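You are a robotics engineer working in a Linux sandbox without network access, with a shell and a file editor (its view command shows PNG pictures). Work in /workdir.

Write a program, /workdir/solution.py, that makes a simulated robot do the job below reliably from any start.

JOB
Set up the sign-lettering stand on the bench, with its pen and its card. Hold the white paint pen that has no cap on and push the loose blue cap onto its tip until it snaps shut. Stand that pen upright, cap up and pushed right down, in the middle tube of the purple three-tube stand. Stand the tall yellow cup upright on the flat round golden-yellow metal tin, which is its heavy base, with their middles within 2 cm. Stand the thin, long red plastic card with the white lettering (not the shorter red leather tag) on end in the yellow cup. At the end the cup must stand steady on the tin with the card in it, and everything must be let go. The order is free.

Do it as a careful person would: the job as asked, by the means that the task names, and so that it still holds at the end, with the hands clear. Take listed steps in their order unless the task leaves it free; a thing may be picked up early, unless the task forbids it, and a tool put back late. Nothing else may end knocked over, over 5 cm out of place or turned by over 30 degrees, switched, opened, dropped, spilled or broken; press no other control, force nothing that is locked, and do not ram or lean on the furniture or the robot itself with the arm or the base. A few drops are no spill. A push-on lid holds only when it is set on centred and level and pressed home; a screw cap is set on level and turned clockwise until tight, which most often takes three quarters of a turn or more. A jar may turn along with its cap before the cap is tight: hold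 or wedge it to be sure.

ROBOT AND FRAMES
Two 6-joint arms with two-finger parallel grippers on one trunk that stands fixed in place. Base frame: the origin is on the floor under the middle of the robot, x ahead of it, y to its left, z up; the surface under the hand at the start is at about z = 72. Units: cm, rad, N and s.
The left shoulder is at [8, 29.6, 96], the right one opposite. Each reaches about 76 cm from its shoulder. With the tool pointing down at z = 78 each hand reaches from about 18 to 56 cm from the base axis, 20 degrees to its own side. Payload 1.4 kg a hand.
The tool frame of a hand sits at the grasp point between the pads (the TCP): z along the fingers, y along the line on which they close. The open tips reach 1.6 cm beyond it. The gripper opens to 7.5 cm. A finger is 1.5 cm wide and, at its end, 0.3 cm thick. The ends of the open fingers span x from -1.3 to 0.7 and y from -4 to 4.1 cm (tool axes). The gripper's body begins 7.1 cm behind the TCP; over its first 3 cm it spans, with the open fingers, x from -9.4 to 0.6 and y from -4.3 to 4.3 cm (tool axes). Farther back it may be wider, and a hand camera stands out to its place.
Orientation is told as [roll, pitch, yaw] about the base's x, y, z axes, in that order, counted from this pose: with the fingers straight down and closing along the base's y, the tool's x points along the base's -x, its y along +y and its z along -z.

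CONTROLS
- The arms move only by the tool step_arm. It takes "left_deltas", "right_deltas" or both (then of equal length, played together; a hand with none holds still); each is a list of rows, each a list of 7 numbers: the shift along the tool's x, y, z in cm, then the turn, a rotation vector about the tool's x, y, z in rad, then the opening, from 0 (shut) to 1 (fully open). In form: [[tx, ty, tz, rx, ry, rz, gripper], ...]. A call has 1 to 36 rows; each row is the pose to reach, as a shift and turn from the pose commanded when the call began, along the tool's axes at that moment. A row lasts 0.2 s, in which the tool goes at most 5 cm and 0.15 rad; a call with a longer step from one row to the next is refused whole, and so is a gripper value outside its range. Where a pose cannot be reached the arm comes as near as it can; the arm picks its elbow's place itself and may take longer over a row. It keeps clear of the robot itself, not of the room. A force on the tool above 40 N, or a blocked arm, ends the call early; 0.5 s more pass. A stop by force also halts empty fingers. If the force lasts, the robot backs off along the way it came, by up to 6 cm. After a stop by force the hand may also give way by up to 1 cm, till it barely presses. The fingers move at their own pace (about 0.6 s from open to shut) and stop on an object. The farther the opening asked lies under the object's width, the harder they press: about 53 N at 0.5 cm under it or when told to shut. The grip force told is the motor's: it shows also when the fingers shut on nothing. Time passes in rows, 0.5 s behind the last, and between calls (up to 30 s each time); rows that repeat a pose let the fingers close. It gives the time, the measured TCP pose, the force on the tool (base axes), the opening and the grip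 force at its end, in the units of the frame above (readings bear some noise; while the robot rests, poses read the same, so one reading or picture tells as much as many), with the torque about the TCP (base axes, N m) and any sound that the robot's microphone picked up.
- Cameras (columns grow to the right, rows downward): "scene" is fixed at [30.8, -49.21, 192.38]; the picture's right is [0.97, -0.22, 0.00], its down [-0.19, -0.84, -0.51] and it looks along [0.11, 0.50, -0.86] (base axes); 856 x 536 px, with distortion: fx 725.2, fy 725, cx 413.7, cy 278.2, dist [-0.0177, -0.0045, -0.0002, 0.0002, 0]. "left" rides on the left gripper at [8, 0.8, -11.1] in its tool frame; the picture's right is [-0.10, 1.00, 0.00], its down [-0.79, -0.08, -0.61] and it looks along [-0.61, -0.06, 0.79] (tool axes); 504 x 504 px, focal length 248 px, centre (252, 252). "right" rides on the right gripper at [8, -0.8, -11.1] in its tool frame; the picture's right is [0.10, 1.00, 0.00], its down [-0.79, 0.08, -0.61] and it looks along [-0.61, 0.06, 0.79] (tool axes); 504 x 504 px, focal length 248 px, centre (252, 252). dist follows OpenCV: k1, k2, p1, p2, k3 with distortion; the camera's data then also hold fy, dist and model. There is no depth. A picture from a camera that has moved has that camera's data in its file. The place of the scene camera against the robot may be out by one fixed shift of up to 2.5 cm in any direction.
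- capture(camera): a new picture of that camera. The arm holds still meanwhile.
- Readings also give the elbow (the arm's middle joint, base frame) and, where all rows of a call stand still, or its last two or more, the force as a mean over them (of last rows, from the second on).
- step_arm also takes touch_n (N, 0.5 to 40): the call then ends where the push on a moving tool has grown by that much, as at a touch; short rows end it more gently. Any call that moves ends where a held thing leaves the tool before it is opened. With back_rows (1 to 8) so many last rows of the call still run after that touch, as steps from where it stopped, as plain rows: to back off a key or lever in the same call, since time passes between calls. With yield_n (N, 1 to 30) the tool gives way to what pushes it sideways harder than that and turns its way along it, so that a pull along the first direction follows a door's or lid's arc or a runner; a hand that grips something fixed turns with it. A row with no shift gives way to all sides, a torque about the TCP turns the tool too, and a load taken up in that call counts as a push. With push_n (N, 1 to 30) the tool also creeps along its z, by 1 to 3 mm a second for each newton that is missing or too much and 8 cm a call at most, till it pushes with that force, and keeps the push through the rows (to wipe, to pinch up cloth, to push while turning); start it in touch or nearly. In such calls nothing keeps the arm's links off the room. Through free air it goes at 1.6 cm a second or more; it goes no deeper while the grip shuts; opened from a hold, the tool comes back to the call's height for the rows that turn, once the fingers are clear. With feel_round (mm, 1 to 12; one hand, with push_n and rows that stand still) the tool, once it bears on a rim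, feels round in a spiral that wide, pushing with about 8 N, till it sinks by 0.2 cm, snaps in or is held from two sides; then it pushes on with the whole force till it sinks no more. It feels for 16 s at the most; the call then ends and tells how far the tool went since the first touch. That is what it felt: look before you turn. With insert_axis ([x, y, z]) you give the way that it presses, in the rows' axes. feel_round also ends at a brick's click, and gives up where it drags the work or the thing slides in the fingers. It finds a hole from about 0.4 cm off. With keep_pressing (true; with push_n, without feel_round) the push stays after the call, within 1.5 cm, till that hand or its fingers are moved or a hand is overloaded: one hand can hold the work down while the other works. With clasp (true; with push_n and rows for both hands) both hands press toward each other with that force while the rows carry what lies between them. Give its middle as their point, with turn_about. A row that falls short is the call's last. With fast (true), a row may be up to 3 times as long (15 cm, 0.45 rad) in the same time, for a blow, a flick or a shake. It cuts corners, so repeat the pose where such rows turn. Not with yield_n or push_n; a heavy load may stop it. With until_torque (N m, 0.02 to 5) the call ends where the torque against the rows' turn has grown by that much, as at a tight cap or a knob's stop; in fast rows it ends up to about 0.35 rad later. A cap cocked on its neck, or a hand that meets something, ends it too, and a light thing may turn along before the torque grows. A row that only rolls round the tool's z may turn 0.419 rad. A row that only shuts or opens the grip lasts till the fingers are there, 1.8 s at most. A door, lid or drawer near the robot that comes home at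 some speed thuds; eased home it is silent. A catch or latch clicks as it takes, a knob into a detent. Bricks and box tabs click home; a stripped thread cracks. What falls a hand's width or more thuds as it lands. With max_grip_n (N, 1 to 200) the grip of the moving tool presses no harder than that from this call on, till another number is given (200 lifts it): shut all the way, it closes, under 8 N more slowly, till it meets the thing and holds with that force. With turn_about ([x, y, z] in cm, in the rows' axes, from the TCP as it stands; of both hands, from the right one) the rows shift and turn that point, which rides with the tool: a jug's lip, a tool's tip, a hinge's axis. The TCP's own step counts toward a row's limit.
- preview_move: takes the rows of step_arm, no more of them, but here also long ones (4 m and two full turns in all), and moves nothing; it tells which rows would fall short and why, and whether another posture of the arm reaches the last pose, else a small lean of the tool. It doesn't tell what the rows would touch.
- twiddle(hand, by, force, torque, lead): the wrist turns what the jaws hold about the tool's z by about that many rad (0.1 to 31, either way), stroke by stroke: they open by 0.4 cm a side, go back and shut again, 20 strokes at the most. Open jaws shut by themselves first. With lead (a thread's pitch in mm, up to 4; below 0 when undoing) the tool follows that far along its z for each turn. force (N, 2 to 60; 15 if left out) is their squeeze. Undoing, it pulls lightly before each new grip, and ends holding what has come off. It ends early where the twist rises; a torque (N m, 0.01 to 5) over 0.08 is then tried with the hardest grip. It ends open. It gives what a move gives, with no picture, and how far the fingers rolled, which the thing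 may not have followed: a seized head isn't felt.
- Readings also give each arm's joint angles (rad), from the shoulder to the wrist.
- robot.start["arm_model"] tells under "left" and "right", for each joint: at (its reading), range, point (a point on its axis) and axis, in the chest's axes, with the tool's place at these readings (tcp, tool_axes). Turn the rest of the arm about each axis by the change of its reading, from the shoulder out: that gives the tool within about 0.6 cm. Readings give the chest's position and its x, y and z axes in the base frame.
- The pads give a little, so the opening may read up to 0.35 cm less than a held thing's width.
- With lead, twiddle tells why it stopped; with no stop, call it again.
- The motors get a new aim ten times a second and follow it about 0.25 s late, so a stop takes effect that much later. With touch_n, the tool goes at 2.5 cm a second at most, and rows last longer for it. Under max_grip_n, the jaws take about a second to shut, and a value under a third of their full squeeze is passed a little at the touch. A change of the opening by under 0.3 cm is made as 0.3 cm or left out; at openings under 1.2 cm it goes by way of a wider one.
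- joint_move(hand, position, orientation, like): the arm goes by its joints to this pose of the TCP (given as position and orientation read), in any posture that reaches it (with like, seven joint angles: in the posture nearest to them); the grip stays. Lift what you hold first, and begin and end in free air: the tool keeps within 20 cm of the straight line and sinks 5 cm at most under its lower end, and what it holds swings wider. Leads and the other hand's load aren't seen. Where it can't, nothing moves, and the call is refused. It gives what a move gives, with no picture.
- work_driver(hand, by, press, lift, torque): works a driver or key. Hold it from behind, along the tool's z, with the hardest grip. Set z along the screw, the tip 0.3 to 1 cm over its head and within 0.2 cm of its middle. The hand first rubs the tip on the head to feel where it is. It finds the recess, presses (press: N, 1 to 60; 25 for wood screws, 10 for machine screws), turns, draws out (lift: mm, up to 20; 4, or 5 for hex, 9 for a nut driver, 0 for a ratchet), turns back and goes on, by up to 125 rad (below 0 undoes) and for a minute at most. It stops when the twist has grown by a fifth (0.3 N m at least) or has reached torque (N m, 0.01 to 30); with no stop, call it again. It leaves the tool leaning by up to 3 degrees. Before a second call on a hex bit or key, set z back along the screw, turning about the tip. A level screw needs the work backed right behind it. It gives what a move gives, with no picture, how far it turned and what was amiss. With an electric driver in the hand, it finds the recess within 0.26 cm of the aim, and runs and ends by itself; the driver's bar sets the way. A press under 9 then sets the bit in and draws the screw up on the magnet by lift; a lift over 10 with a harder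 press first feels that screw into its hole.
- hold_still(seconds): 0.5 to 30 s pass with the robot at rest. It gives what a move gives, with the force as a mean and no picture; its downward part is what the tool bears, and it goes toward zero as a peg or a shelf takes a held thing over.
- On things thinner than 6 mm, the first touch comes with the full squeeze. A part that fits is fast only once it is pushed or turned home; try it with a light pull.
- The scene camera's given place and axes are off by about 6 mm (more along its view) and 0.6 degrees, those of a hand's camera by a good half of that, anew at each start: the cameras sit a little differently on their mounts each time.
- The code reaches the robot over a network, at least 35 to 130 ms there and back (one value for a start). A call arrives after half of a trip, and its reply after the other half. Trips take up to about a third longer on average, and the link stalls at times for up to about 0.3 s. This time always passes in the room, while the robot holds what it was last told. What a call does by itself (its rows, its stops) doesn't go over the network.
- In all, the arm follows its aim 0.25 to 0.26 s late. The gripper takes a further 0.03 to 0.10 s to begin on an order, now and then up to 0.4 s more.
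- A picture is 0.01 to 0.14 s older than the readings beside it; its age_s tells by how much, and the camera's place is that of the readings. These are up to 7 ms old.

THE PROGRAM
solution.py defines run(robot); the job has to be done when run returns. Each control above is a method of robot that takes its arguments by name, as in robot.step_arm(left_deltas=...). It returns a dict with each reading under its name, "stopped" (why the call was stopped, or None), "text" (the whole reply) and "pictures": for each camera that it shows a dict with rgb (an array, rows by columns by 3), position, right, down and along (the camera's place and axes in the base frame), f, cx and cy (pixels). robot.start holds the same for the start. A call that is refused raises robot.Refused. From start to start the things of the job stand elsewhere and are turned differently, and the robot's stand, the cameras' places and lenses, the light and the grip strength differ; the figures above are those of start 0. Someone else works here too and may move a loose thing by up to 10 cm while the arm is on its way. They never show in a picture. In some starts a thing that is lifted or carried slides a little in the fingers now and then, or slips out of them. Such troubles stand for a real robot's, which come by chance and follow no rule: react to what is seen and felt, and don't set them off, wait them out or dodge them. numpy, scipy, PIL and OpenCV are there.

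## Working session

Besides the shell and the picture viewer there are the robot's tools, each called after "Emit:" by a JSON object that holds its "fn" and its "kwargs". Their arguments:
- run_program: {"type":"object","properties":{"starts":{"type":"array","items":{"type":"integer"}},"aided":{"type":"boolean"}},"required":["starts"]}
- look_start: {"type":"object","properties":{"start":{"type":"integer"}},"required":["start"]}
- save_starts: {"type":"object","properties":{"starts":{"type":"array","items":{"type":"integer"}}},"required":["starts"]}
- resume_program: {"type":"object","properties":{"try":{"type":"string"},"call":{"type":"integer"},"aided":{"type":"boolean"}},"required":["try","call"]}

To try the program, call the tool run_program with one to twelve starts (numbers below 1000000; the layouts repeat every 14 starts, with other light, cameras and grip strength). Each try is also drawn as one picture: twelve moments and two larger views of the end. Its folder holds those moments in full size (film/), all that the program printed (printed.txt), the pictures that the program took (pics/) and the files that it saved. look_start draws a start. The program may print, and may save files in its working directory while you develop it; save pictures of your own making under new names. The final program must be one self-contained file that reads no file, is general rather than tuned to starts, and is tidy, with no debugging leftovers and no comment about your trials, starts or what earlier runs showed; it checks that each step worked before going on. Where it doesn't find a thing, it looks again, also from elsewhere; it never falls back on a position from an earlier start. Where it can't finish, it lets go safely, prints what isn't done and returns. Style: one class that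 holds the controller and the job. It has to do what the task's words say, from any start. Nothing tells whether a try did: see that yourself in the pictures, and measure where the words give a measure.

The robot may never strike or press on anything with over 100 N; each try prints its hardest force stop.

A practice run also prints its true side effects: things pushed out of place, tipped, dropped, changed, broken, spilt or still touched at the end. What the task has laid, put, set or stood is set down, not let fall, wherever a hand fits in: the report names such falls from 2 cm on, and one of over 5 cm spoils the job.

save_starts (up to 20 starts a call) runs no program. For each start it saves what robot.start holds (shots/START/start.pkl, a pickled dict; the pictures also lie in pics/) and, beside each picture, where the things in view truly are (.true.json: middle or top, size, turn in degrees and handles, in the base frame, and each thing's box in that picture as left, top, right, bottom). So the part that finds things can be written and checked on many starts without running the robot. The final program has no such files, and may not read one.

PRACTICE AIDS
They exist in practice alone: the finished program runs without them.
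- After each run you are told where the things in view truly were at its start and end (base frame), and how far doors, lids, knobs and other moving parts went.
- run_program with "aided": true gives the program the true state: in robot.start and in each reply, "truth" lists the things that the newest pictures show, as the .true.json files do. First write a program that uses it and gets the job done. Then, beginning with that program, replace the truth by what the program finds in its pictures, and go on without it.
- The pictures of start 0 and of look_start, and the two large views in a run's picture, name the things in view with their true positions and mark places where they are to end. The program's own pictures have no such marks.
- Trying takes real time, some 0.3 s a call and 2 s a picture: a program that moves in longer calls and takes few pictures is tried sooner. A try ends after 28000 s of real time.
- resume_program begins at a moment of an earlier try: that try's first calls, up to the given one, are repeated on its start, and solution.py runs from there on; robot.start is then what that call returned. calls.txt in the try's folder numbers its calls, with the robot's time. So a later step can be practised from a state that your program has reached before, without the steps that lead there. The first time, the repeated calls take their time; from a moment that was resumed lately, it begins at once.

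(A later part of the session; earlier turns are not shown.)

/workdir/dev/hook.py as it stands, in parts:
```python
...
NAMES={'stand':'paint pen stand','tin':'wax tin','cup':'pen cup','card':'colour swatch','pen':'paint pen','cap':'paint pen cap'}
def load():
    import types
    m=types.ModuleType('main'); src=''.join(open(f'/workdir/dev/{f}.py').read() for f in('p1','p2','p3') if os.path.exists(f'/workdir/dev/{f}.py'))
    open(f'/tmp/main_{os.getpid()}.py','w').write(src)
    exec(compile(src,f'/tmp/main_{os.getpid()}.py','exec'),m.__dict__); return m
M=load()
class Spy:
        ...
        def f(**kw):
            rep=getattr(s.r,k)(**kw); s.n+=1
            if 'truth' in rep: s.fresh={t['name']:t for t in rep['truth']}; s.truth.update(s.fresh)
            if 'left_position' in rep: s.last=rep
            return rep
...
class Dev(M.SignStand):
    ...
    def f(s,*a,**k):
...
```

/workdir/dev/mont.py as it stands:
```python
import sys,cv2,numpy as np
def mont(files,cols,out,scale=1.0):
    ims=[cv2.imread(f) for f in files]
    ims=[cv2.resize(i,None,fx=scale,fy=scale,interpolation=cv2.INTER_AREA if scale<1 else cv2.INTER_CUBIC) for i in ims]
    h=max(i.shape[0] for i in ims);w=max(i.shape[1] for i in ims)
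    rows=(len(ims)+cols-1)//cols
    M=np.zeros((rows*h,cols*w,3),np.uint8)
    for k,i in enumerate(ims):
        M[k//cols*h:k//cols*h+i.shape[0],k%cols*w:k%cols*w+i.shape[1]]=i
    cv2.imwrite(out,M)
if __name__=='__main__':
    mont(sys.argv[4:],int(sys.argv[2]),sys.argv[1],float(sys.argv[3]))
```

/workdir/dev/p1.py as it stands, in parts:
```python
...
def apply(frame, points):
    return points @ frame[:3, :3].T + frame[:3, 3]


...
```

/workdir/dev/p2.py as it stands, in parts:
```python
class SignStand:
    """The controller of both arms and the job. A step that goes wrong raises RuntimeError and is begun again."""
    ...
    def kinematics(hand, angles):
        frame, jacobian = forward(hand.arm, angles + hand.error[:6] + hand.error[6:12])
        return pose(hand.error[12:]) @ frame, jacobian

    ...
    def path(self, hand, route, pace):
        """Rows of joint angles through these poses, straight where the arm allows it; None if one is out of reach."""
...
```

```bash
cd /workdir; cat dev/hook.py; cat dev/stub.py; cat dev/rp.py; cat dev/reg.py; cat dev/lg.sh; cat dev/tr.py; cat dev/dry.py
```

```text
"dev subclass: logging and overlays"
import sys,os,pickle,time,copy
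import numpy as np, cv2
np.set_printoptions(precision=2,suppress=True,linewidth=170)
NAMES={'stand':'paint pen stand','tin':'wax tin','cup':'pen cup','card':'colour swatch','pen':'paint pen','cap':'paint pen cap'}
def load():
    import types
    m=types.ModuleType('main'); src=''.join(open(f'/workdir/dev/{f}.py').read() for f in('p1','p2','p3') if os.path.exists(f'/workdir/dev/{f}.py'))
    open(f'/tmp/main_{os.getpid()}.py','w').write(src)
    exec(compile(src,f'/tmp/main_{os.getpid()}.py','exec'),m.__dict__); return m
M=load()
class Spy:
    def __init__(s,r): s.r=r; s.start=r.start; s.Refused=getattr(r,'Refused',Exception); s.n=0; s.truth={t['name']:t for t in r.start.get('truth',[])}; s.last=r.start; s.fresh=dict(s.truth)
    def __getattr__(s,k):
        def f(**kw):
            rep=getattr(s.r,k)(**kw); s.n+=1
            if 'truth' in rep: s.fresh={t['name']:t for t in rep['truth']}; s.truth.update(s.fresh)
            if 'left_position' in rep: s.last=rep
            return rep
        return f
class Dev(M.SignStand):
    out='.'
    def __init__(s,robot):
        s.f=open(os.path.join(s.out,'log.txt'),'w'); s.k=0
        super().__init__(Spy(robot))
    def log(s,*a): print(f'[{s.robot.n}]',*a,file=s.f,flush=True)
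    def fit(s,view,thing,guess,reaches):
        m=super().fit(view,thing,guess,reaches)
        if len(reaches)>2 and m.quality>s.best.get(thing.name,(None,0))[1]: s.best[thing.name]=(m,m.quality)
        return m
    def fuse(s,view,thing,match):
        ok=super().fuse(view,thing,match); s.fused[thing.name]=(match,ok); s.view=view; return ok
    def study(s,hand,picture,wanted):
        s.best={};s.fused={}; t0=time.time()
        state=dict(things=s.things,hands=s.hands,cov=s.cov,hand=hand.name,picture=picture,wanted=[w.name for w in wanted],truth=s.robot.fresh,extra={k:getattr(s,k) for k in('capped','card_in','cap','heard') if hasattr(s,k)})
        s.k=s.robot.n if s.robot.n else s.k-1
        if s.out=='.':
            os.makedirs('st',exist_ok=True); pickle.dump(state,open(f'st/{s.k}.pkl','wb'))
        r=super().study(hand,picture,wanted)
        o=cv2.resize(picture['rgb'][:335,:,::-1],None,fx=2,fy=2,interpolation=cv2.INTER_CUBIC); V=M.Record(focal=picture['f'],centre=np.array([picture['cx'],picture['cy']])); txt=[]
        for th in s.things:
            m,ok=s.fused.get(th.name,(s.best.get(th.name,(None,))[0],False))
            if m is None: continue
            for a,g in zip(M.project(V,m.points),m.good): cv2.circle(o,tuple(np.round((a+.5)*2-.5).astype(int)),1,((0,255,0) if ok else (0,255,255)) if g else (0,0,255),-1)
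            t=s.robot.fresh.get(NAMES[th.name]); e=''
            if ok and t and 'centre' in t: e=str((s.where(th)[:3,3]-t['centre']).round(2)).replace('  ',' ')
            txt.append(f"{th.name}{'' if ok else '?'} q{m.quality:.2f} s{m.share:.1f} m{getattr(m,'misfit',-1):.0f}{e}")
        cv2.putText(o,f'{s.k} {hand.name}',(5,25),0,0.9,(255,0,255),2)
        os.makedirs(os.path.join(s.out,'ov'),exist_ok=True); cv2.imwrite(os.path.join(s.out,f'ov/{s.k:03d}.jpg'),o)
        s.log('look',hand.name[0],[w.name for w in wanted],r,'%.1fs'%(time.time()-t0),' | '.join(txt))
        s.img=o
        return r
    def attempt(s,step,*a):
        if getattr(s,'fails',0)>=s.maxfail and step.__name__ not in('park','lay_down','recover'): return False
        r=super().attempt(step,*a); s.fails=getattr(s,'fails',0)+(not r); return r
    def recover(s):
        if getattr(s,'fails',0)<s.maxfail: super().recover()
    maxfail=4
    def note(s,reply):
        super().note(reply)
        extra=[l for l in reply['text'].split('\n') if not l.startswith(('left_','right_','t:','chest','left joints','right joints','truth'))]
        if extra or reply['stopped']: s.log('  reply',reply['stopped'],extra)
def traced(name):
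    def f(s,*a,**k):
        d=lambda x:getattr(x,'name',None) or (str(x[:3,3].round(1)) if isinstance(x,np.ndarray) and x.shape==(4,4) else (str(x) if isinstance(x,(int,float,str)) else '.'))
        try: r=getattr(M.SignStand,name)(s,*a,**k)
        except RuntimeError as e:
            s.log('FAIL',name,*map(d,a),e); raise
        x=''
        if name in('move','travel'):
            g=M.twist(a[1],s.tool(a[0])); x=f"err {g[:3]} {np.degrees(g[3:]).round(1)} F{s.robot.last[a[0].name+'_wrist_force']}"
        if name=='grip': x=f"w {a[0].width} f {s.robot.last[a[0].name+'_finger_force']}"
        if name in('hook_on','press_home'): x=f'{r} {s.cap_offset()} {np.degrees((M.inv(s.where(s.pen))@s.where(s.cap))[:2,2])}'
        if name in('take','red_in_cup'): x=r
        s.log(name,*map(d,a),x); return r
    f.__name__=name; return f
for n in 'move travel grip take put release meet pass_card find cap_pen stand_pen stand_cup stand_card hook_on press_home lay_down red_in_cup fetch'.split():
    if hasattr(M.SignStand,n): setattr(Dev,n,traced(n))
import sys
sys.path.insert(0,'/workdir/dev')
import hook
def run(robot):
    hook.Dev(robot).run()
"replay saved looks: rp.py run k[,k..] [thing] ; a+b runs them in sequence"
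import sys;sys.path.insert(0,'/workdir/dev')
from hook import *
from crop import zoom,sheet
def restore(d,path,robot=None):
    S=pickle.load(open(path,'rb')); cat=M.catalogue()
    d.finger,d.fixed=M.gripper_parts(); d.things=S['things']; d.hands=tuple(S['hands']); d.left,d.right=d.hands; d.cov=S['cov']; d.heard=''; d.capped=d.card_in=False
    for k,v in S.get('extra',{}).items(): setattr(d,k,v)
    for t in d.things:
        capped=t.name=='pen' and t.parts[-1].corners[:,2].max()>6.5
        for k,v in vars(cat[t.name]).items():
            if k not in('pose','holder','freedom','doubt','origin') and not(capped and hasattr(t,k)) or not hasattr(t,k): setattr(t,k,v)
        if t.freedom.ndim==1: t.freedom=np.diag(t.freedom)
        setattr(d,t.name,t)
    return S
def offline(run,k):
    d=Dev.__new__(Dev); d.out='/tmp/o'; d.f=sys.stdout; d.k=0
    S=restore(d,f'/workdir/runs/{run}/st/{k}.pkl'); d.robot=M.Record(n=k,fresh=S['truth']); return d,S
def replay(run,ks):
    d,S=offline(run,ks[0])
    for k in ks:
        S=pickle.load(open(f'/workdir/runs/{run}/st/{k}.pkl','rb')); d.robot.n=k; d.robot.fresh=S['truth']
        for h,g in zip(d.hands,S['hands']): d.follow(h,M.forward(h.arm,g.angles)[0]); h.width=g.width
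        d.study(getattr(d,S['hand']),S['picture'],[getattr(d,n) for n in S['wanted']])
        yield d,S
if __name__=='__main__':
    ims=[]
    for grp in sys.argv[2].split(','):
        for d,S in replay(sys.argv[1],[int(k) for k in grp.split('+')]):
            if d.cap.holder and d.pen.holder and not d.capped: print('   offset',d.cap_offset(),np.degrees((M.inv(d.where(d.pen))@d.where(d.cap))[:2,2]))
            if len(sys.argv)>3:
                ms=[d.fused[n][0] if n in d.fused else d.best[n][0] for n in sys.argv[3].split(',') if n in d.best]
                if ms: ims.append(zoom(S['picture']['rgb'],M.Record(points=np.vstack([m.points for m in ms]),good=np.concatenate([m.good for m in ms]))))
            else: ims.append(d.img)
    if ims: sheet(ims,min(len(ims),4 if len(sys.argv)>3 else 2))
def resume(robot,run,k):
    d=Dev.__new__(Dev); d.f=open('log.txt','w'); d.k=0; d.robot=Spy(robot); d.robot.n=k
    S=restore(d,f'/workdir/runs/{run}/st/{k}.pkl'); d.robot.fresh=S['truth']
    d.study(getattr(d,S['hand']),S['picture'],[getattr(d,n) for n in S['wanted']]); return d
"replay all saved looks of runs: lists wanted things not seen / large errors"
import sys,glob,io;sys.path.insert(0,'/workdir/dev')
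import rp
from rp import *
cv2.imwrite=lambda *a:None
def one(f):
    run,k=f.split('/')[-3],int(f.split('/')[-1][:-4]); d,S=offline(run,k); d.f=io.StringIO()
    old={t.name:(None if t.pose is None else d.where(t)[:3,3].copy(),t.doubt) for t in d.things}
    W=[getattr(d,n) for n in S['wanted']]; ok=d.study(getattr(d,S['hand']),S['picture'],W); out=[]
    for t in d.things:
        seen=d.fused.get(t.name,(0,False))[1]; T=S['truth'].get(NAMES[t.name]); q=d.best.get(t.name,(None,0))[1]
        if t.name in S['wanted'] and not seen: out.append(f'{t.name} UNSEEN q{q:.2f}'+(f' s{d.best[t.name][0].share:.2f}' if q else ''))
        elif t.name in S['wanted'] and q<(0.62 if t.holder else 0.74): out.append(f'{t.name} weak q{q:.2f}')
        if t.doubt>old[t.name][1]: out.append(f'{t.name} DOUBT')
        if seen and T and 'centre' in T:
            e=np.linalg.norm(d.where(t)[:3,3]-T['centre']); e0=9 if old[t.name][0] is None else np.linalg.norm(old[t.name][0]-T['centre'])
            if e>e0+0.4 or e>1.8: out.append(f'{t.name} ERR {e0:.1f}->{e:.1f} q{q:.2f}')
    return f'{run} {k} {S["hand"][0]} '+'; '.join(out) if out else None
if __name__=='__main__':
    from multiprocessing import Pool
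    lim=int(os.environ.get('LIM',9999))
    fs=[f for a in sys.argv[1:] for r in sorted(glob.glob(f'/workdir/runs/{a}*')) for f in sorted(glob.glob(r+'/st/*.pkl'),key=lambda f:int(f.split('/')[-1][:-4])) if int(f.split('/')[-1][:-4])<lim]
    with Pool(2) as P:
        for r in P.imap(one,fs):
            if r: print(r)
    print(len(fs),'looks')
#!/bin/bash
sed 's/stand[?]* q[^|]*| //; s/tin[?]* q[^|]*| //; s/cup[?]* q[^|]*| //; s/card[?]* q[^|]*| //; s/array//g; s/  */ /g' /workdir/runs/$1/log.txt | cut -c1-${2:-230}
import pickle,numpy as np,sys,glob
sys.path.insert(0,'/workdir/dev'); import hook
last={}
for k in sorted(int(f.split('/')[-1][:-4]) for f in glob.glob(f'runs/{sys.argv[1]}/st/*.pkl')):
    T=pickle.load(open(f'runs/{sys.argv[1]}/st/{k}.pkl','rb'))['truth']
    for n in sys.argv[2].split(','):
        t=T.get(hook.NAMES[n])
        if t and (n not in last or np.abs(np.array(t['centre'])-last[n]).max()>0.15): print(k,n,t['centre'],t['yaw'],t.get('tilt')); last[n]=t['centre']
"kinematic dry run: dry.py layouts [nperturb]"
import sys,pickle,time,io,contextlib;sys.path.insert(0,'/workdir/dev')
import numpy as np
from hook import M,NAMES
from numpy.linalg import inv,norm
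np.set_printoptions(precision=1,suppress=True,linewidth=200)
CL,LAY=pickle.load(open('/workdir/dev/clutter.pkl','rb'))
class R:
    class Refused(Exception): pass
class Dry(M.SignStand):
    def __init__(s,k,rng=None,which=None,mode=None):
        r=R(); r.start=pickle.load(open(f'/workdir/shots/{k}/start.pkl','rb')); super().__init__(r)
        L=LAY[k]; st=np.array(L['paint pen stand']['centre'])*[1,1,0]; s.t=0; s.note_=[]; s.ctx=[]; s.mode=mode
        s.cl=[(n,M.pose(np.r_[(c+st)[:2],0])@M.turn(M.Z,yaw),M.block((-z[0]/2,z[0]/2),(-z[1]/2,z[1]/2),f) if abs(z[0]-z[1])>0.3 else M.lathe([(z[0]/2,f[0]),(z[0]/2,f[1])])) for n,c,z,yaw,tilt,f in CL]
        s.edge=st[0]-21
        for t in s.things:
            T=L[NAMES[t.name]]; yaw={'pen':T['yaw']-90,'stand':0}.get(t.name,T['yaw'])
            t.pose=M.pose(np.r_[T['centre'][:2],72])@M.turn(M.Z,yaw)@t.rests[0]
        s.desc=''
        if which:
            t=getattr(s,which); p0=t.pose
            for _ in range(200):
                d=rng.normal(size=2); d*=rng.uniform(4,10)/norm(d); yaw=rng.uniform(-30,30) if mode!='drop' else rng.uniform(-180,180)
                t.pose=M.pose(np.r_[p0[:2,3]+d,72])@M.turn(M.Z,yaw)@M.pose(axes=p0[:3,:3],place=[0,0,p0[2,3]-72])
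                if mode=='drop': t.pose=M.pose(np.r_[p0[:2,3]+d,72])@M.turn(M.Z,yaw)@t.rests[-1]
                pts=np.vstack([M.apply(t.pose,p.cover) for p in t.parts])
                if pts[:,0].min()>s.edge and s.dist(pts,[(f,p) for f,p in s.bodies([t,*s.hands])]+[(f,p) for n,f,p in s.cl]).min()>1: break
            s.desc=f'{which} {d} {yaw:.0f}'
        s.worst={}
    def dist(s,pts,obs):
        out=[]
        for f,p in obs:
            pl=p.planes@inv(f); out.append((pts@pl[:,:3].T+pl[:,3]).max(1).min() if norm(pts[:,:2]-f[:2,3],axis=1).min()<14 else 9)
        return np.array(out)
    def study(s,*a): return True
    def look(s,hand,*w):
        for t in s.things: t.doubt=0
        s.t+=1; return True
    def red_in_cup(s):
        return any(s.inspect(h,M.apply(s.cup.pose,s.cup.rim*M.Z),9,slant=0) for h in s.nearest_first(s.cup.pose[:3,3]))
    def trim(s,*a): pass
    def press_home(s): return True
    def hook_on(s,d):
        for dd in (0,180,90,270):
            side=M.rot(np.radians(dd)*M.Z)@M.X; lean=np.radians(13)*np.cross(side,M.Z)
            for h in (M.PEN_TIP+2,M.PEN_NECK):
                if s.solve(s.left,s.cap_pose(h*M.Z,lean))[1][0]<-0.015: s.note_.append(f'hook{dd} unreachable')
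        s.move(s.left,s.cap_pose(M.PEN_SHOULDER*M.Z))
        if MEET: s.note_.append(str([s.where(s.pen)[:3,3],s.where(s.pen)[:3,2],s.left.angles,s.right.angles,[round(float(s.solve(h,s.tool(h))[1][0]),2) for h in s.hands]]).replace('array',''))
        return True
    def grasp(s,hand,thing,width):
        s.w=width; return super().grasp(hand,thing,width)
    def drive(s,paths,**o):
        for hand,path in paths:
            prev=M.forward(hand.arm,hand.aim)[0]
            for row in path:
                f=M.forward(hand.arm,row)[0]; g=M.twist(prev,f); prev=f
                if norm(g[:3])>5 or norm(g[3:])>0.15: s.note_.append(f'ROW {norm(g[:3]):.1f} {norm(g[3:]):.2f}')
            for row in path[::2]:
                tool=s.kinematics(hand,row)[0]
                pts=np.vstack([M.apply(f,p.cover) for f,p in s.hand_bodies(hand,tool,hand.width)]+([M.apply(tool@hand.load.pose,p.cover) for p in hand.load.parts] if hand.load else []))
                if pts[:,2].min()<84:
                    d=s.dist(pts,[(f,p) for n,f,p in s.cl])
                    if d.min()<1: k=(s.cl[d.argmin()][0],'/'.join(s.ctx)); s.worst[k]=min(s.worst.get(k,9),round(float(d.min()),1))
            hand.aim=hand.angles=np.array(path[-1]); s.t+=0.2*len(path)+0.6
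            hand.width=hand.opening if hand.opening>0 else (hand.width if hand.load else s.w)
def wrap(n):
    def f(s,*a,**k):
        s.ctx.append(n+':'+','.join(x.name for x in a if hasattr(x,'name')))
        if n in('lay_down',) and a[0].load or n in('pass_card',): s.note_.append(s.ctx[-1])
        if VERB: print('  '*len(s.ctx),s.ctx[-1])
        try: return getattr(M.SignStand,n)(s,*a,**k)
        except RuntimeError as e:
            if not hasattr(e,'c'): e.c=1; s.note_.append(f"FAIL {'/'.join(s.ctx)}: {e}")
            raise
        finally: s.ctx.pop()
    f.__name__=n; return f
VERB=False; import os; MEET=os.environ.get('MEET')
for n in 'take put meet pass_card lay_down make_way park inspect cap_pen stand_pen stand_cup stand_card'.split(): setattr(Dry,n,wrap(n))
def one(a):
    k,seed,which,mode=a; t0=time.time()
    d=Dry(k,np.random.default_rng(seed),which,mode)
    with contextlib.redirect_stdout(io.StringIO() if not VERB else sys.stdout): d.run()
    n=[]
    for x in d.note_:
        if x not in n and x not in('lay_down:right','pass_card:'): n.append(x)
    return f"{k}/{seed} {d.desc} {'ok' if not d.undone() else 'UNDONE'} t{d.t:.0f} cpu{time.time()-t0:.0f} p{d.note_.count('pass_card:')} l{sum(x.startswith('lay') for x in d.note_)} {n[:4]} {d.worst or ''}"
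if __name__=='__main__':
    from multiprocessing import Pool
    ks=eval(sys.argv[1]); jobs=[(k,0,None,None) for k in ks]
    if len(sys.argv)>2: jobs=[(k,100*k+i,w,sys.argv[4] if len(sys.argv)>4 else None) for w in sys.argv[2].split(',') for k in ks for i in eval(sys.argv[3])]
    if len(jobs)==1: VERB=True; print(one(jobs[0]))
    else:
        with Pool(2) as P:
            for r in P.imap(one,jobs): print(r,flush=True)
```

```bash
cd /workdir; ls runs | tail -15; bash dev/lg.sh runs/014_start5 2>/dev/null | head -70; nproc; free -g
```

```text
010_start1
011_start1
012_start1
013_start0
013_start1
013_start2
013_start3
014_start0
014_start1
014_start3
014_start4
014_start5
014_start6
014_start7
014_start8
2
               total        used        free      shared  buff/cache   available
Mem:               3           0           3           0           0           3
Swap:              0           0           0
```

```bash
cd /workdir; export OMP_NUM_THREADS=1 OPENBLAS_NUM_THREADS=1; grep -E "look|FAIL|find" runs/014_start5/log.txt | head -30 | sed 's/  */ /g' | cut -c1-260; python3 dev/tr.py 014_start5 tin,cup | head; python3 dev/mont.py view/a.png 2 0.7 runs/014_start5/ov/0{03,05,07,09,11,13}.jpg 2>&1 | tail -1; ls runs/014_start5/ov | head -20
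```

```text
[0] look l [] True 0.2s cup q0.77 s0.6 m9[ -3.68 -30.84 -1.29] | card q1.00 s1.0 m11[ 0.12 2.61 -0.04]
[0] look r [] True 0.1s cap q1.00 s0.7 m2[ 0.93 -1.66 -0. ]
[2] look l [] True 0.5s stand q1.00 s1.0 m8[ 0.82 0.94 -0. ] | tin? q1.00 s0.2 m-1 | cup? q0.42 s0.5 m-1 | card? q0.14 s0.3 m-1
[4] look r [] True 0.5s stand q1.00 s0.6 m5[-0.1 0.17 -0. ] | tin? q1.00 s0.4 m-1 | cup? q0.20 s1.0 m-1 | pen q0.86 s1.0 m3[ 0.07 0.06 -0.01] | cap q1.00 s1.0 m4[ 0.09 -0.22 0. ]
[6] look r [] True 0.2s stand q0.98 s0.8 m1[-0.27 0.47 -0.01] | tin? q1.00 s0.3 m-1 | cup? q0.20 s1.0 m-1 | card q1.00 s0.8 m1[-0.39 0.39 -0.05] | pen q0.92 s1.0 m3[-0.06 0.31 0. ]
[9] look l [] True 0.2s stand q1.00 s1.0 m2[-0.2 0.3 0. ] | tin? q1.00 s0.2 m-1 | cup? q0.28 s1.0 m-1 | card? q1.00 s0.3 m-1 | pen q0.91 s0.7 m2[-0.02 0.2 -0.01]
[11] look r ['tin'] False 0.2s stand q1.00 s0.4 m0[-0.18 0.26 0. ] | tin? q1.00 s0.4 m-1 | cup? q0.27 s0.8 m-1 | card q1.00 s0.8 m0[-0.27 0.22 -0.05] | pen q0.86 s1.0 m1[-0.02 0.14 -0.01] | cap q1.00 s1.0 m2[ 0.07 -0.01 -0. ]
[13] look l ['tin'] False 0.2s stand q0.99 s1.0 m1[-0.17 0.27 0. ] | tin? q0.95 s0.3 m-1 | cup? q0.41 s0.8 m-1 | card q1.00 s0.7 m0[-0.25 0.24 -0.05] | pen? q0.79 s0.7 m-1
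[16] look l ['tin'] False 0.1s stand q0.99 s1.0 m3[-0.19 0.25 0. ] | tin? q0.81 s0.2 m-1 | cup? q0.37 s1.0 m-1 | pen q0.96 s0.9 m1[-0.05 0.14 -0.01] | cap q1.00 s1.0 m1[ 0.06 0. -0. ]
[18] look r ['tin'] False 0.1s tin? q1.00 s0.2 m-1 | cup? q0.36 s0.2 m-1 | pen? q0.72 s1.0 m-1 | cap q1.00 s1.0 m1[ 0.05 -0.03 -0. ]
[20] look l ['tin'] False 0.1s stand q1.00 s1.0 m1[-0.22 0.24 0. ] | tin? q0.16 s1.0 m-1 | cup? q0.15 s0.3 m-1 | card q0.98 s0.4 m0[-0.31 0.2 -0.05]
[22] look r ['tin'] False 0.3s stand q1.00 s0.5 m2 | tin? q1.00 s0.4 m-1 | cup? q0.32 s0.7 m-1 | pen q0.94 s1.0 m0[-0.09 0.11 -0. ]
[24] look l ['tin'] False 0.3s stand q0.99 s1.0 m0[-0.24 0.23 0. ] | tin? q1.00 s0.3 m-1 | cup? q0.37 s0.6 m-1
[27] look l ['tin'] False 0.2s stand q1.00 s0.5 m3[-0.25 0.21 0. ] | tin? q1.00 s0.2 m-1 | cup? q0.18 s1.0 m-1 | pen q1.02 s0.8 m1[-0.1 0.12 -0.01] | cap q1.00 s1.0 m1
[29] look r ['tin'] False 0.1s tin? q0.18 s1.0 m-1 | pen? q0.65 s0.3 m-1 | cap q1.00 s1.0 m1[ 0.02 -0.02 -0. ]
[31] look l ['tin'] False 0.1s stand q1.00 s0.5 m2 | tin? q0.19 s1.0 m-1
[33] look r ['tin'] False 0.3s stand q1.00 s0.3 m3[-0.2 0.18 0.01] | tin? q1.00 s0.4 m-1 | cup? q0.34 s0.8 m-1 | card? q0.79 s1.0 m-1 | pen? q0.81 s1.0 m-1 | cap q1.00 s1.0 m1[-0.06 -0.07 -0. ]
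[35] look l ['tin'] False 0.2s stand q0.98 s0.9 m2[-0.25 0.22 0.01] | tin? q1.00 s0.3 m-1 | cup? q0.39 s0.7 m-1 | card q1.00 s1.0 m0[-0.34 0.22 -0.05]
[38] look l ['tin'] False 0.1s stand q1.00 s1.0 m3[-0.21 0.22 0. ] | cup? q0.36 s0.8 m-1 | card q1.00 s0.4 m1[-0.29 0.19 -0.04] | pen? q0.74 s1.0 m-1 | cap q1.00 s1.0 m2[-0.08 -0.05 -0. ]
[40] look r ['tin'] False 0.2s cup? q0.29 s0.9 m-1 | pen? q0.68 s1.0 m-1 | cap q1.00 s1.0 m1[-0.08 -0.05 -0. ]
[42] look l ['tin'] False 0.2s stand q0.89 s0.7 m2[-0.24 0.25 0. ] | tin? q0.17 s1.0 m-1 | cup? q0.30 s0.7 m-1 | card q1.00 s1.0 m2[-0.33 0.23 -0.05]
[42] FAIL find tin the tin is not to be found
[45] look r ['cap'] True 0.1s tin? q1.00 s0.2 m-1 | cup? q0.13 s0.4 m-1 | pen? q0.67 s1.0 m-1 | cap q1.00 s1.0 m3[-0.12 -0. 0. ]
[52] look r ['cap'] True 0.1s tin? q0.28 s1.0 m-1 | cup? q0.10 s0.2 m-1 | pen? q0.68 s0.7 m-1 | cap q1.00 s1.0 m1[-0.12 0.01 0. ]
[54] look r ['cap'] True 0.1s tin? q0.06 s1.0 m-1 | pen? q0.64 s0.4 m-1 | cap q1.00 s1.0 m2[-0.13 0.01 0. ]
[58] look r ['cap'] True 0.1s tin? q0.13 s0.9 m-1 | pen? q0.61 s0.5 m-1 | cap q1.00 s0.4 m0[-0.02 -0.02 0.06]
[61] look r ['cap'] True 0.2s stand q0.95 s0.4 m2[-0.22 0.24 0. ] | cup? q0.12 s0.5 m-1 | card q0.96 s1.0 m2[-0.31 0.21 -0.04] | cap q1.00 s0.4 m0[-0.25 0.19 -0.11]
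[66] look r ['cap'] True 0.2s stand q0.97 s0.6 m2[-0.22 0.25 0. ] | tin? q1.00 s0.4 m-1 | cup? q0.07 s0.9 m-1 | card q1.00 s1.0 m1[-0.3 0.22 -0.05] | cap q1.00 s1.0 m1[-0.24 0.13 0.01]
[70] look l ['cap'] True 0.3s stand q0.96 s1.0 m2[-0. 0.11 0. ] | tin? q1.00 s0.2 m-1 | cup? q0.32 s0.6 m-1 | card q1.00 s0.6 m4[-0.06 0.13 -0.03] | pen q0.85 s0.5 m14[-0. 0.02 0.01] | cap q1.00 s1.0 m3[-0.02 0.1 -0.03]
[73] look l ['cap'] True 0.2s stand q0.99 s1.0 m1[-0.02 0.13 0. ] | cup? q0.27 s0.6 m-1 | card q1.00 s0.4 m1[-0.08 0.14 -0.03] | pen? q0.78 s0.4 m-1 | cap q1.00 s1.0 m0[-0.04 0.12 -0.03]
-2 tin [49.8, -1.3, 73.0] 98.0 0
-2 cup [53.1, 32.0, 76.5] -138.0 0
80 tin [43.9, -3.0, 73.0] 96.0 0
174 cup [52.6, 31.9, 77.3] -138.0 1
179 cup [43.6, -2.9, 80.0] 179.0 1
185 cup [44.1, -3.1, 78.9] 179.0 0
190 cup [44.0, -3.2, 78.5] 178.0 0

-01.jpg
-02.jpg
002.jpg
004.jpg
006.jpg
009.jpg
011.jpg
013.jpg
016.jpg
018.jpg
020.jpg
022.jpg
024.jpg
027.jpg
029.jpg
031.jpg
033.jpg
035.jpg
038.jpg
040.jpg
```

```bash
cd /workdir; python3 dev/mont.py view/a.png 2 0.7 runs/014_start5/ov/-01.jpg runs/014_start5/ov/002.jpg runs/014_start5/ov/011.jpg runs/014_start5/ov/013.jpg
```

```text
(no output)
```

View /workdir/view/a.png

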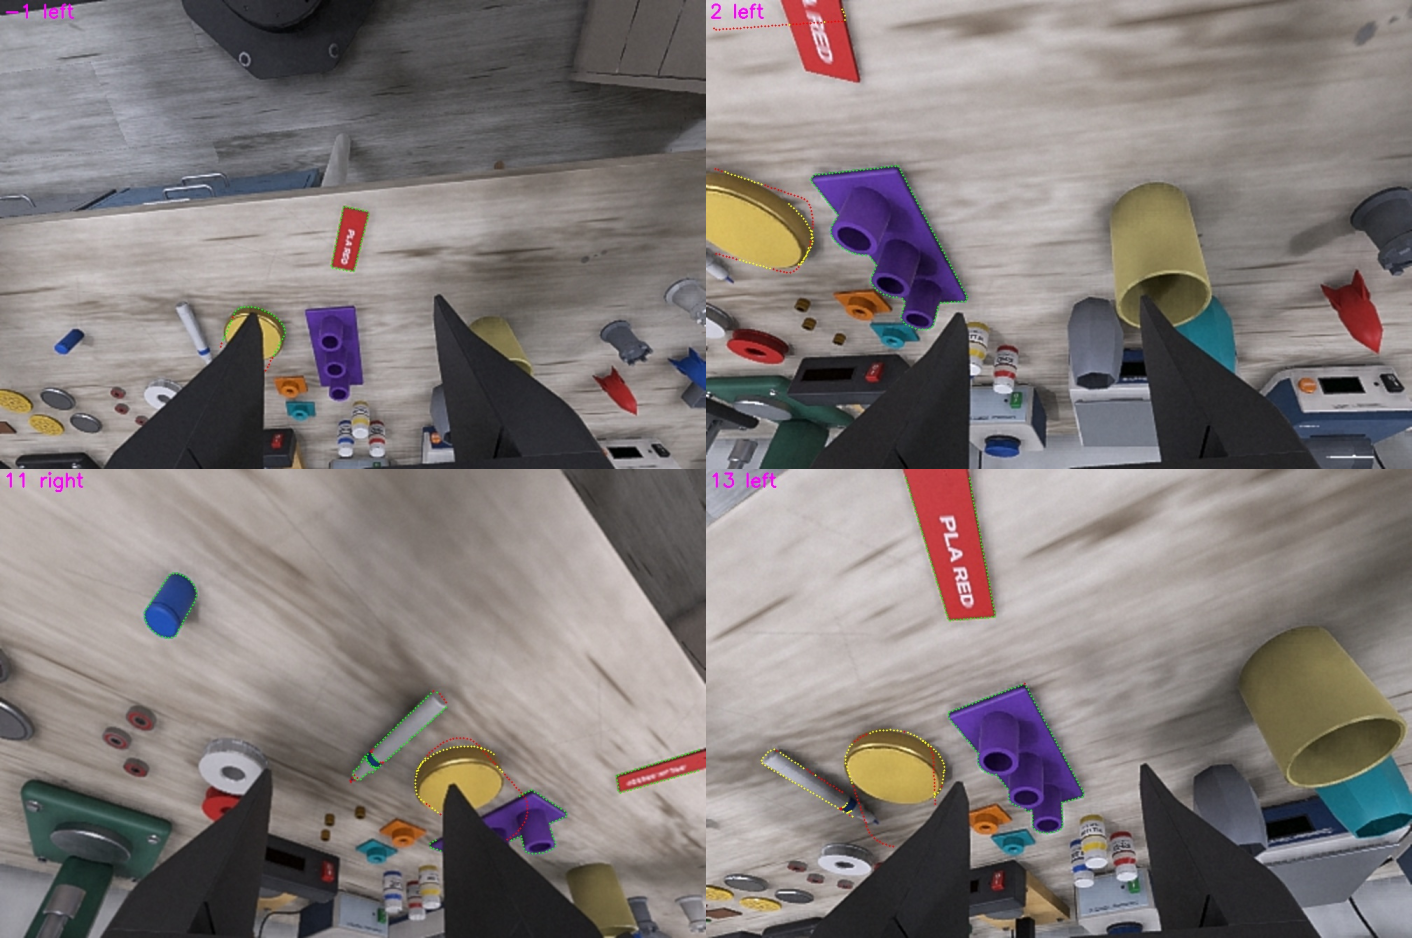

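```bash
cd /workdir; export OMP_NUM_THREADS=1 OPENBLAS_NUM_THREADS=1; cat > dev/sl.py <<'E'
"slides of held things: truth centre in the estimated tool frame, per look"
import sys,glob;sys.path.insert(0,'/workdir/dev')
from hook import *
for a in sys.argv[1:]:
  for r in sorted(glob.glob(f'/workdir/runs/{a}*')):
    last={}
    for k in sorted(int(f.split('/')[-1][:-4]) for f in glob.glob(r+'/st/*.pkl')):
        S=pickle.load(open(f'{r}/st/{k}.pkl','rb'))
        for t in S['things']:
            T=S['truth'].get(NAMES[t.name])
            if t.holder is None or not T or 'centre' not in T:
                if t.holder is None: last.pop(t.name,0)
                continue
            tool=M.SignStand.kinematics(t.holder,t.holder.angles)[0]; p=M.apply(M.inv(tool),np.array(T['centre']))
            key=t.holder.name
            if t.name in last and last[t.name][0]==key and np.linalg.norm(p-last[t.name][1])>0.8: print(r.split('/')[-1],k,t.name,key,'tool',p-last[t.name][1],'world',tool[:3,:3]@(p-last[t.name][1]))
            last[t.name]=(key,p)
E
python3 dev/sl.py 014 013 012 011
```

```text
014_start0 165 cup left tool [0.58 0.14 1.5 ] world [ 0.26  0.02 -1.6 ]
014_start0 168 cup left tool [0.86 0.25 0.6 ] world [-0.25  0.5  -0.93]
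014_start0 188 cup left tool [ 1.04 -0.17  1.08] world [-0.22 -0.06 -1.49]
014_start3 159 cup left tool [0.39 0.15 1.08] world [ 0.23  0.   -1.13]
014_start7 59 pen right tool [-0.66 -0.61  0.4 ] world [ 0.73  0.61 -0.23]
014_start7 95 pen left tool [ 0.29 -0.77  0.09] world [-0.49 -0.62 -0.22]
011_start1 156 cup left tool [ 0.91 -0.01  1.24] world [-0.2  -0.06 -1.52]
```

```bash
cd /workdir; export OMP_NUM_THREADS=1 OPENBLAS_NUM_THREADS=1; grep -nE "^\[1[5-9][0-9]\]" runs/014_start0/log.txt | sed 's/  */ /g; s/stand[?]* q[^|]*| //' | cut -c1-220 | head -40; python3 dev/tr.py 014_start0 tin,cup
```

```text
130:[150] travel left [49.4 40.4 85.2] err [-0.03 -0.12 -0.02] [ 0.2 0.2 -0.1] F[-3.0, -2.0, 1.6]
131:[151] look l ['cup'] True 0.1s cup q0.92 s1.0 m3[ 0.33 0.44 -0.03] | card q1.00 s1.0 m3[ 0.31 0.42 -0.06]
132:[152] move left [50.9 40.7 82.6] err [-0.11 -0.02 -0. ] [ 0.2 0.2 -0.1] F[-4.3, -0.9, 0.3]
133:[153] look l ['cup'] True 0.1s cup q0.93 s1.0 m1[ 0.33 0.44 -0.03] | card q1.00 s0.9 m2[ 0.31 0.42 -0.06]
134:[156] move left [52.5 40.9 79.7] err [ 0.03 0.08 -0. ] [ 0.2 0.1 -0.1] F[0.2, -0.8, -0.9]
135:[157] look l ['cup'] True 0.1s cup q0.92 s1.0 m1[ 0.33 0.43 -0.03] | card q0.92 s0.7 m4[ 0.32 0.42 -0.06]
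136:[158] move left [52.9 41. 79.1] err [-0.01 0.01 0.03] [-0.1 0.2 -0.1] F[-4.4, 0.2, 1.2]
137:[159] grip left 0 200 w 6.19 f 53.1
138:[160] move left [53. 41. 80.6] err [-0.32 -0.05 -0.77] [-0.2 0.9 -0.1] F[0.6, 0.4, -2.7]
139:[161] look l ['cup'] True 0.1s cup q0.86 s0.9 m0[0.21 0.38 0.05] | card q0.95 s0.7 m6[ 0.32 0.42 -0.06]
140:[161] take left cup True
141:[164] travel left [54.2 4.1 83.1] err [-0.37 0.36 -0.44] [ 0.7 0.8 -0. ] F[-7.0, 3.2, -0.9]
142:[165] look l ['tin', 'cup'] True 0.4s tin q1.00 s0.3 m85[-1.73 1.88 0. ] | cup q1.00 s0.6 m5[ 0.96 -0.31 1.76] | pen? q0.31 s0.4 m-1
143:[165] FAIL put cup the tin isn't where it was
144:[165] FAIL stand_cup the tin isn't where it was
145:[167] travel left [42.2 -3. 82.1] err [-0.21 0.17 -0.14] [0.4 0.5 0. ] F[-0.7, 1.3, 1.4]
146:[168] look l ['cup'] True 0.1s tin q0.91 s1.0 m47[ 0.51 -0.13 0.02] | cup q0.98 s0.9 m2[-0.02 0.02 0.33]
147:[169] move left [42.2 -3. 80.4] err [ 0.36 -0.17 0.7 ] [-0.6 -0.5 -0. ] F[0.1, -0.5, 3.1]
148:[171] grip left 7.76 w 7.49 f 0.1
149:[172] move left [40.1 -1.3 86.9] err [ 0.08 -0.08 -0.25] [-0.1 0.1 -0.1] F[2.5, -2.6, -0.8]
150:[172] release left 
151:[173] look l ['cup'] True 0.1s tin q0.87 s1.0 m1[0.37 0.02 0.01] | cup q0.82 s1.0 m1[0.17 0.06 0. ]
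152:[173] lay_down left 
153:[173] FAIL put cup the cup can't be brought to the tin in this grip
154:[173] FAIL stand_cup the cup can't be brought to the tin in this grip
155:[174] lay_down left 
156:[175] grip left 8.4 w 7.49 f 0.0
157:[176] travel left [39.2 -0.3 84.6] err [ 0.1 -0.05 -0.05] [0.1 0.2 0.1] F[2.8, -3.6, -0.4]
158:[177] look l ['cup'] True 0.1s tin q0.85 s1.0 m1[0.46 0.02 0.01] | cup q0.96 s1.0 m1[0.25 0.05 0. ]
159:[178] move left [40.7 -1.5 82.3] err [-0.02 0.03 0.03] [0.1 0.1 0. ] F[-4.1, 3.9, 1.4]
160:[179] look l ['cup'] True 0.1s tin q0.86 s1.0 m1[0.49 0.04 0.01] | cup q0.92 s1.0 m3[0.28 0.08 0.01]
161:[180] move left [42.3 -2.8 79.7] err [ 0.12 -0.06 0.12] [-0.3 -0. 0.1] F[-1.9, 0.7, 1.0]
162:[181] look l ['cup'] True 0.1s tin? q0.75 s1.0 m-1 | cup q0.88 s1.0 m4[0.24 0.12 0.02]
163:[182] move left [42.6 -3. 79.1] err [-0.12 0.08 -0.02] [0.2 0.2 0.1] F[-2.8, 3.1, 1.4]
164:[183] grip left 0 200 w 6.19 f 52.9
165:[184] move left [42.6 -3.1 80.7] err [-0.26 0.31 -0.73] [0.6 0.7 0. ] F[1.1, -2.6, -4.0]
166:[185] look l ['cup'] True 0.1s tin? q0.78 s1.0 m-1 | cup q0.91 s0.9 m0[0.21 0.15 0.28]
167:[185] take left cup True
168:[187] travel left [59.8 0.4 83.1] err [-0.12 0.07 -0.1 ] [ 0.2 0. -0.2] F[-7.9, 4.4, -0.6]
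169:[188] look l ['tin', 'cup'] True 0.3s tin q0.97 s0.7 m4[0.4 0.07 0.01] | cup q0.98 s0.6 m4[0.27 0.2 0. ]
-2 tin [48.9, 4.0, 73.0] 24.0 0
-2 cup [52.8, 40.6, 76.5] -63.0 0
41 tin [54.0, 3.9, 73.0] 27.0 0
161 cup [52.5, 40.6, 77.1] -63.0 1
165 tin [59.4, 0.3, 73.0] 27.0 0
165 cup [53.7, 4.4, 78.4] -108.0 1
168 cup [41.5, -2.3, 76.7] -113.0 3
173 cup [42.5, -3.3, 76.5] -113.0 0
185 cup [42.2, -2.9, 77.1] -114.0 1
188 cup [59.3, 0.2, 78.6] -106.0 1
193 cup [59.7, 0.0, 78.5] -106.0 0
```

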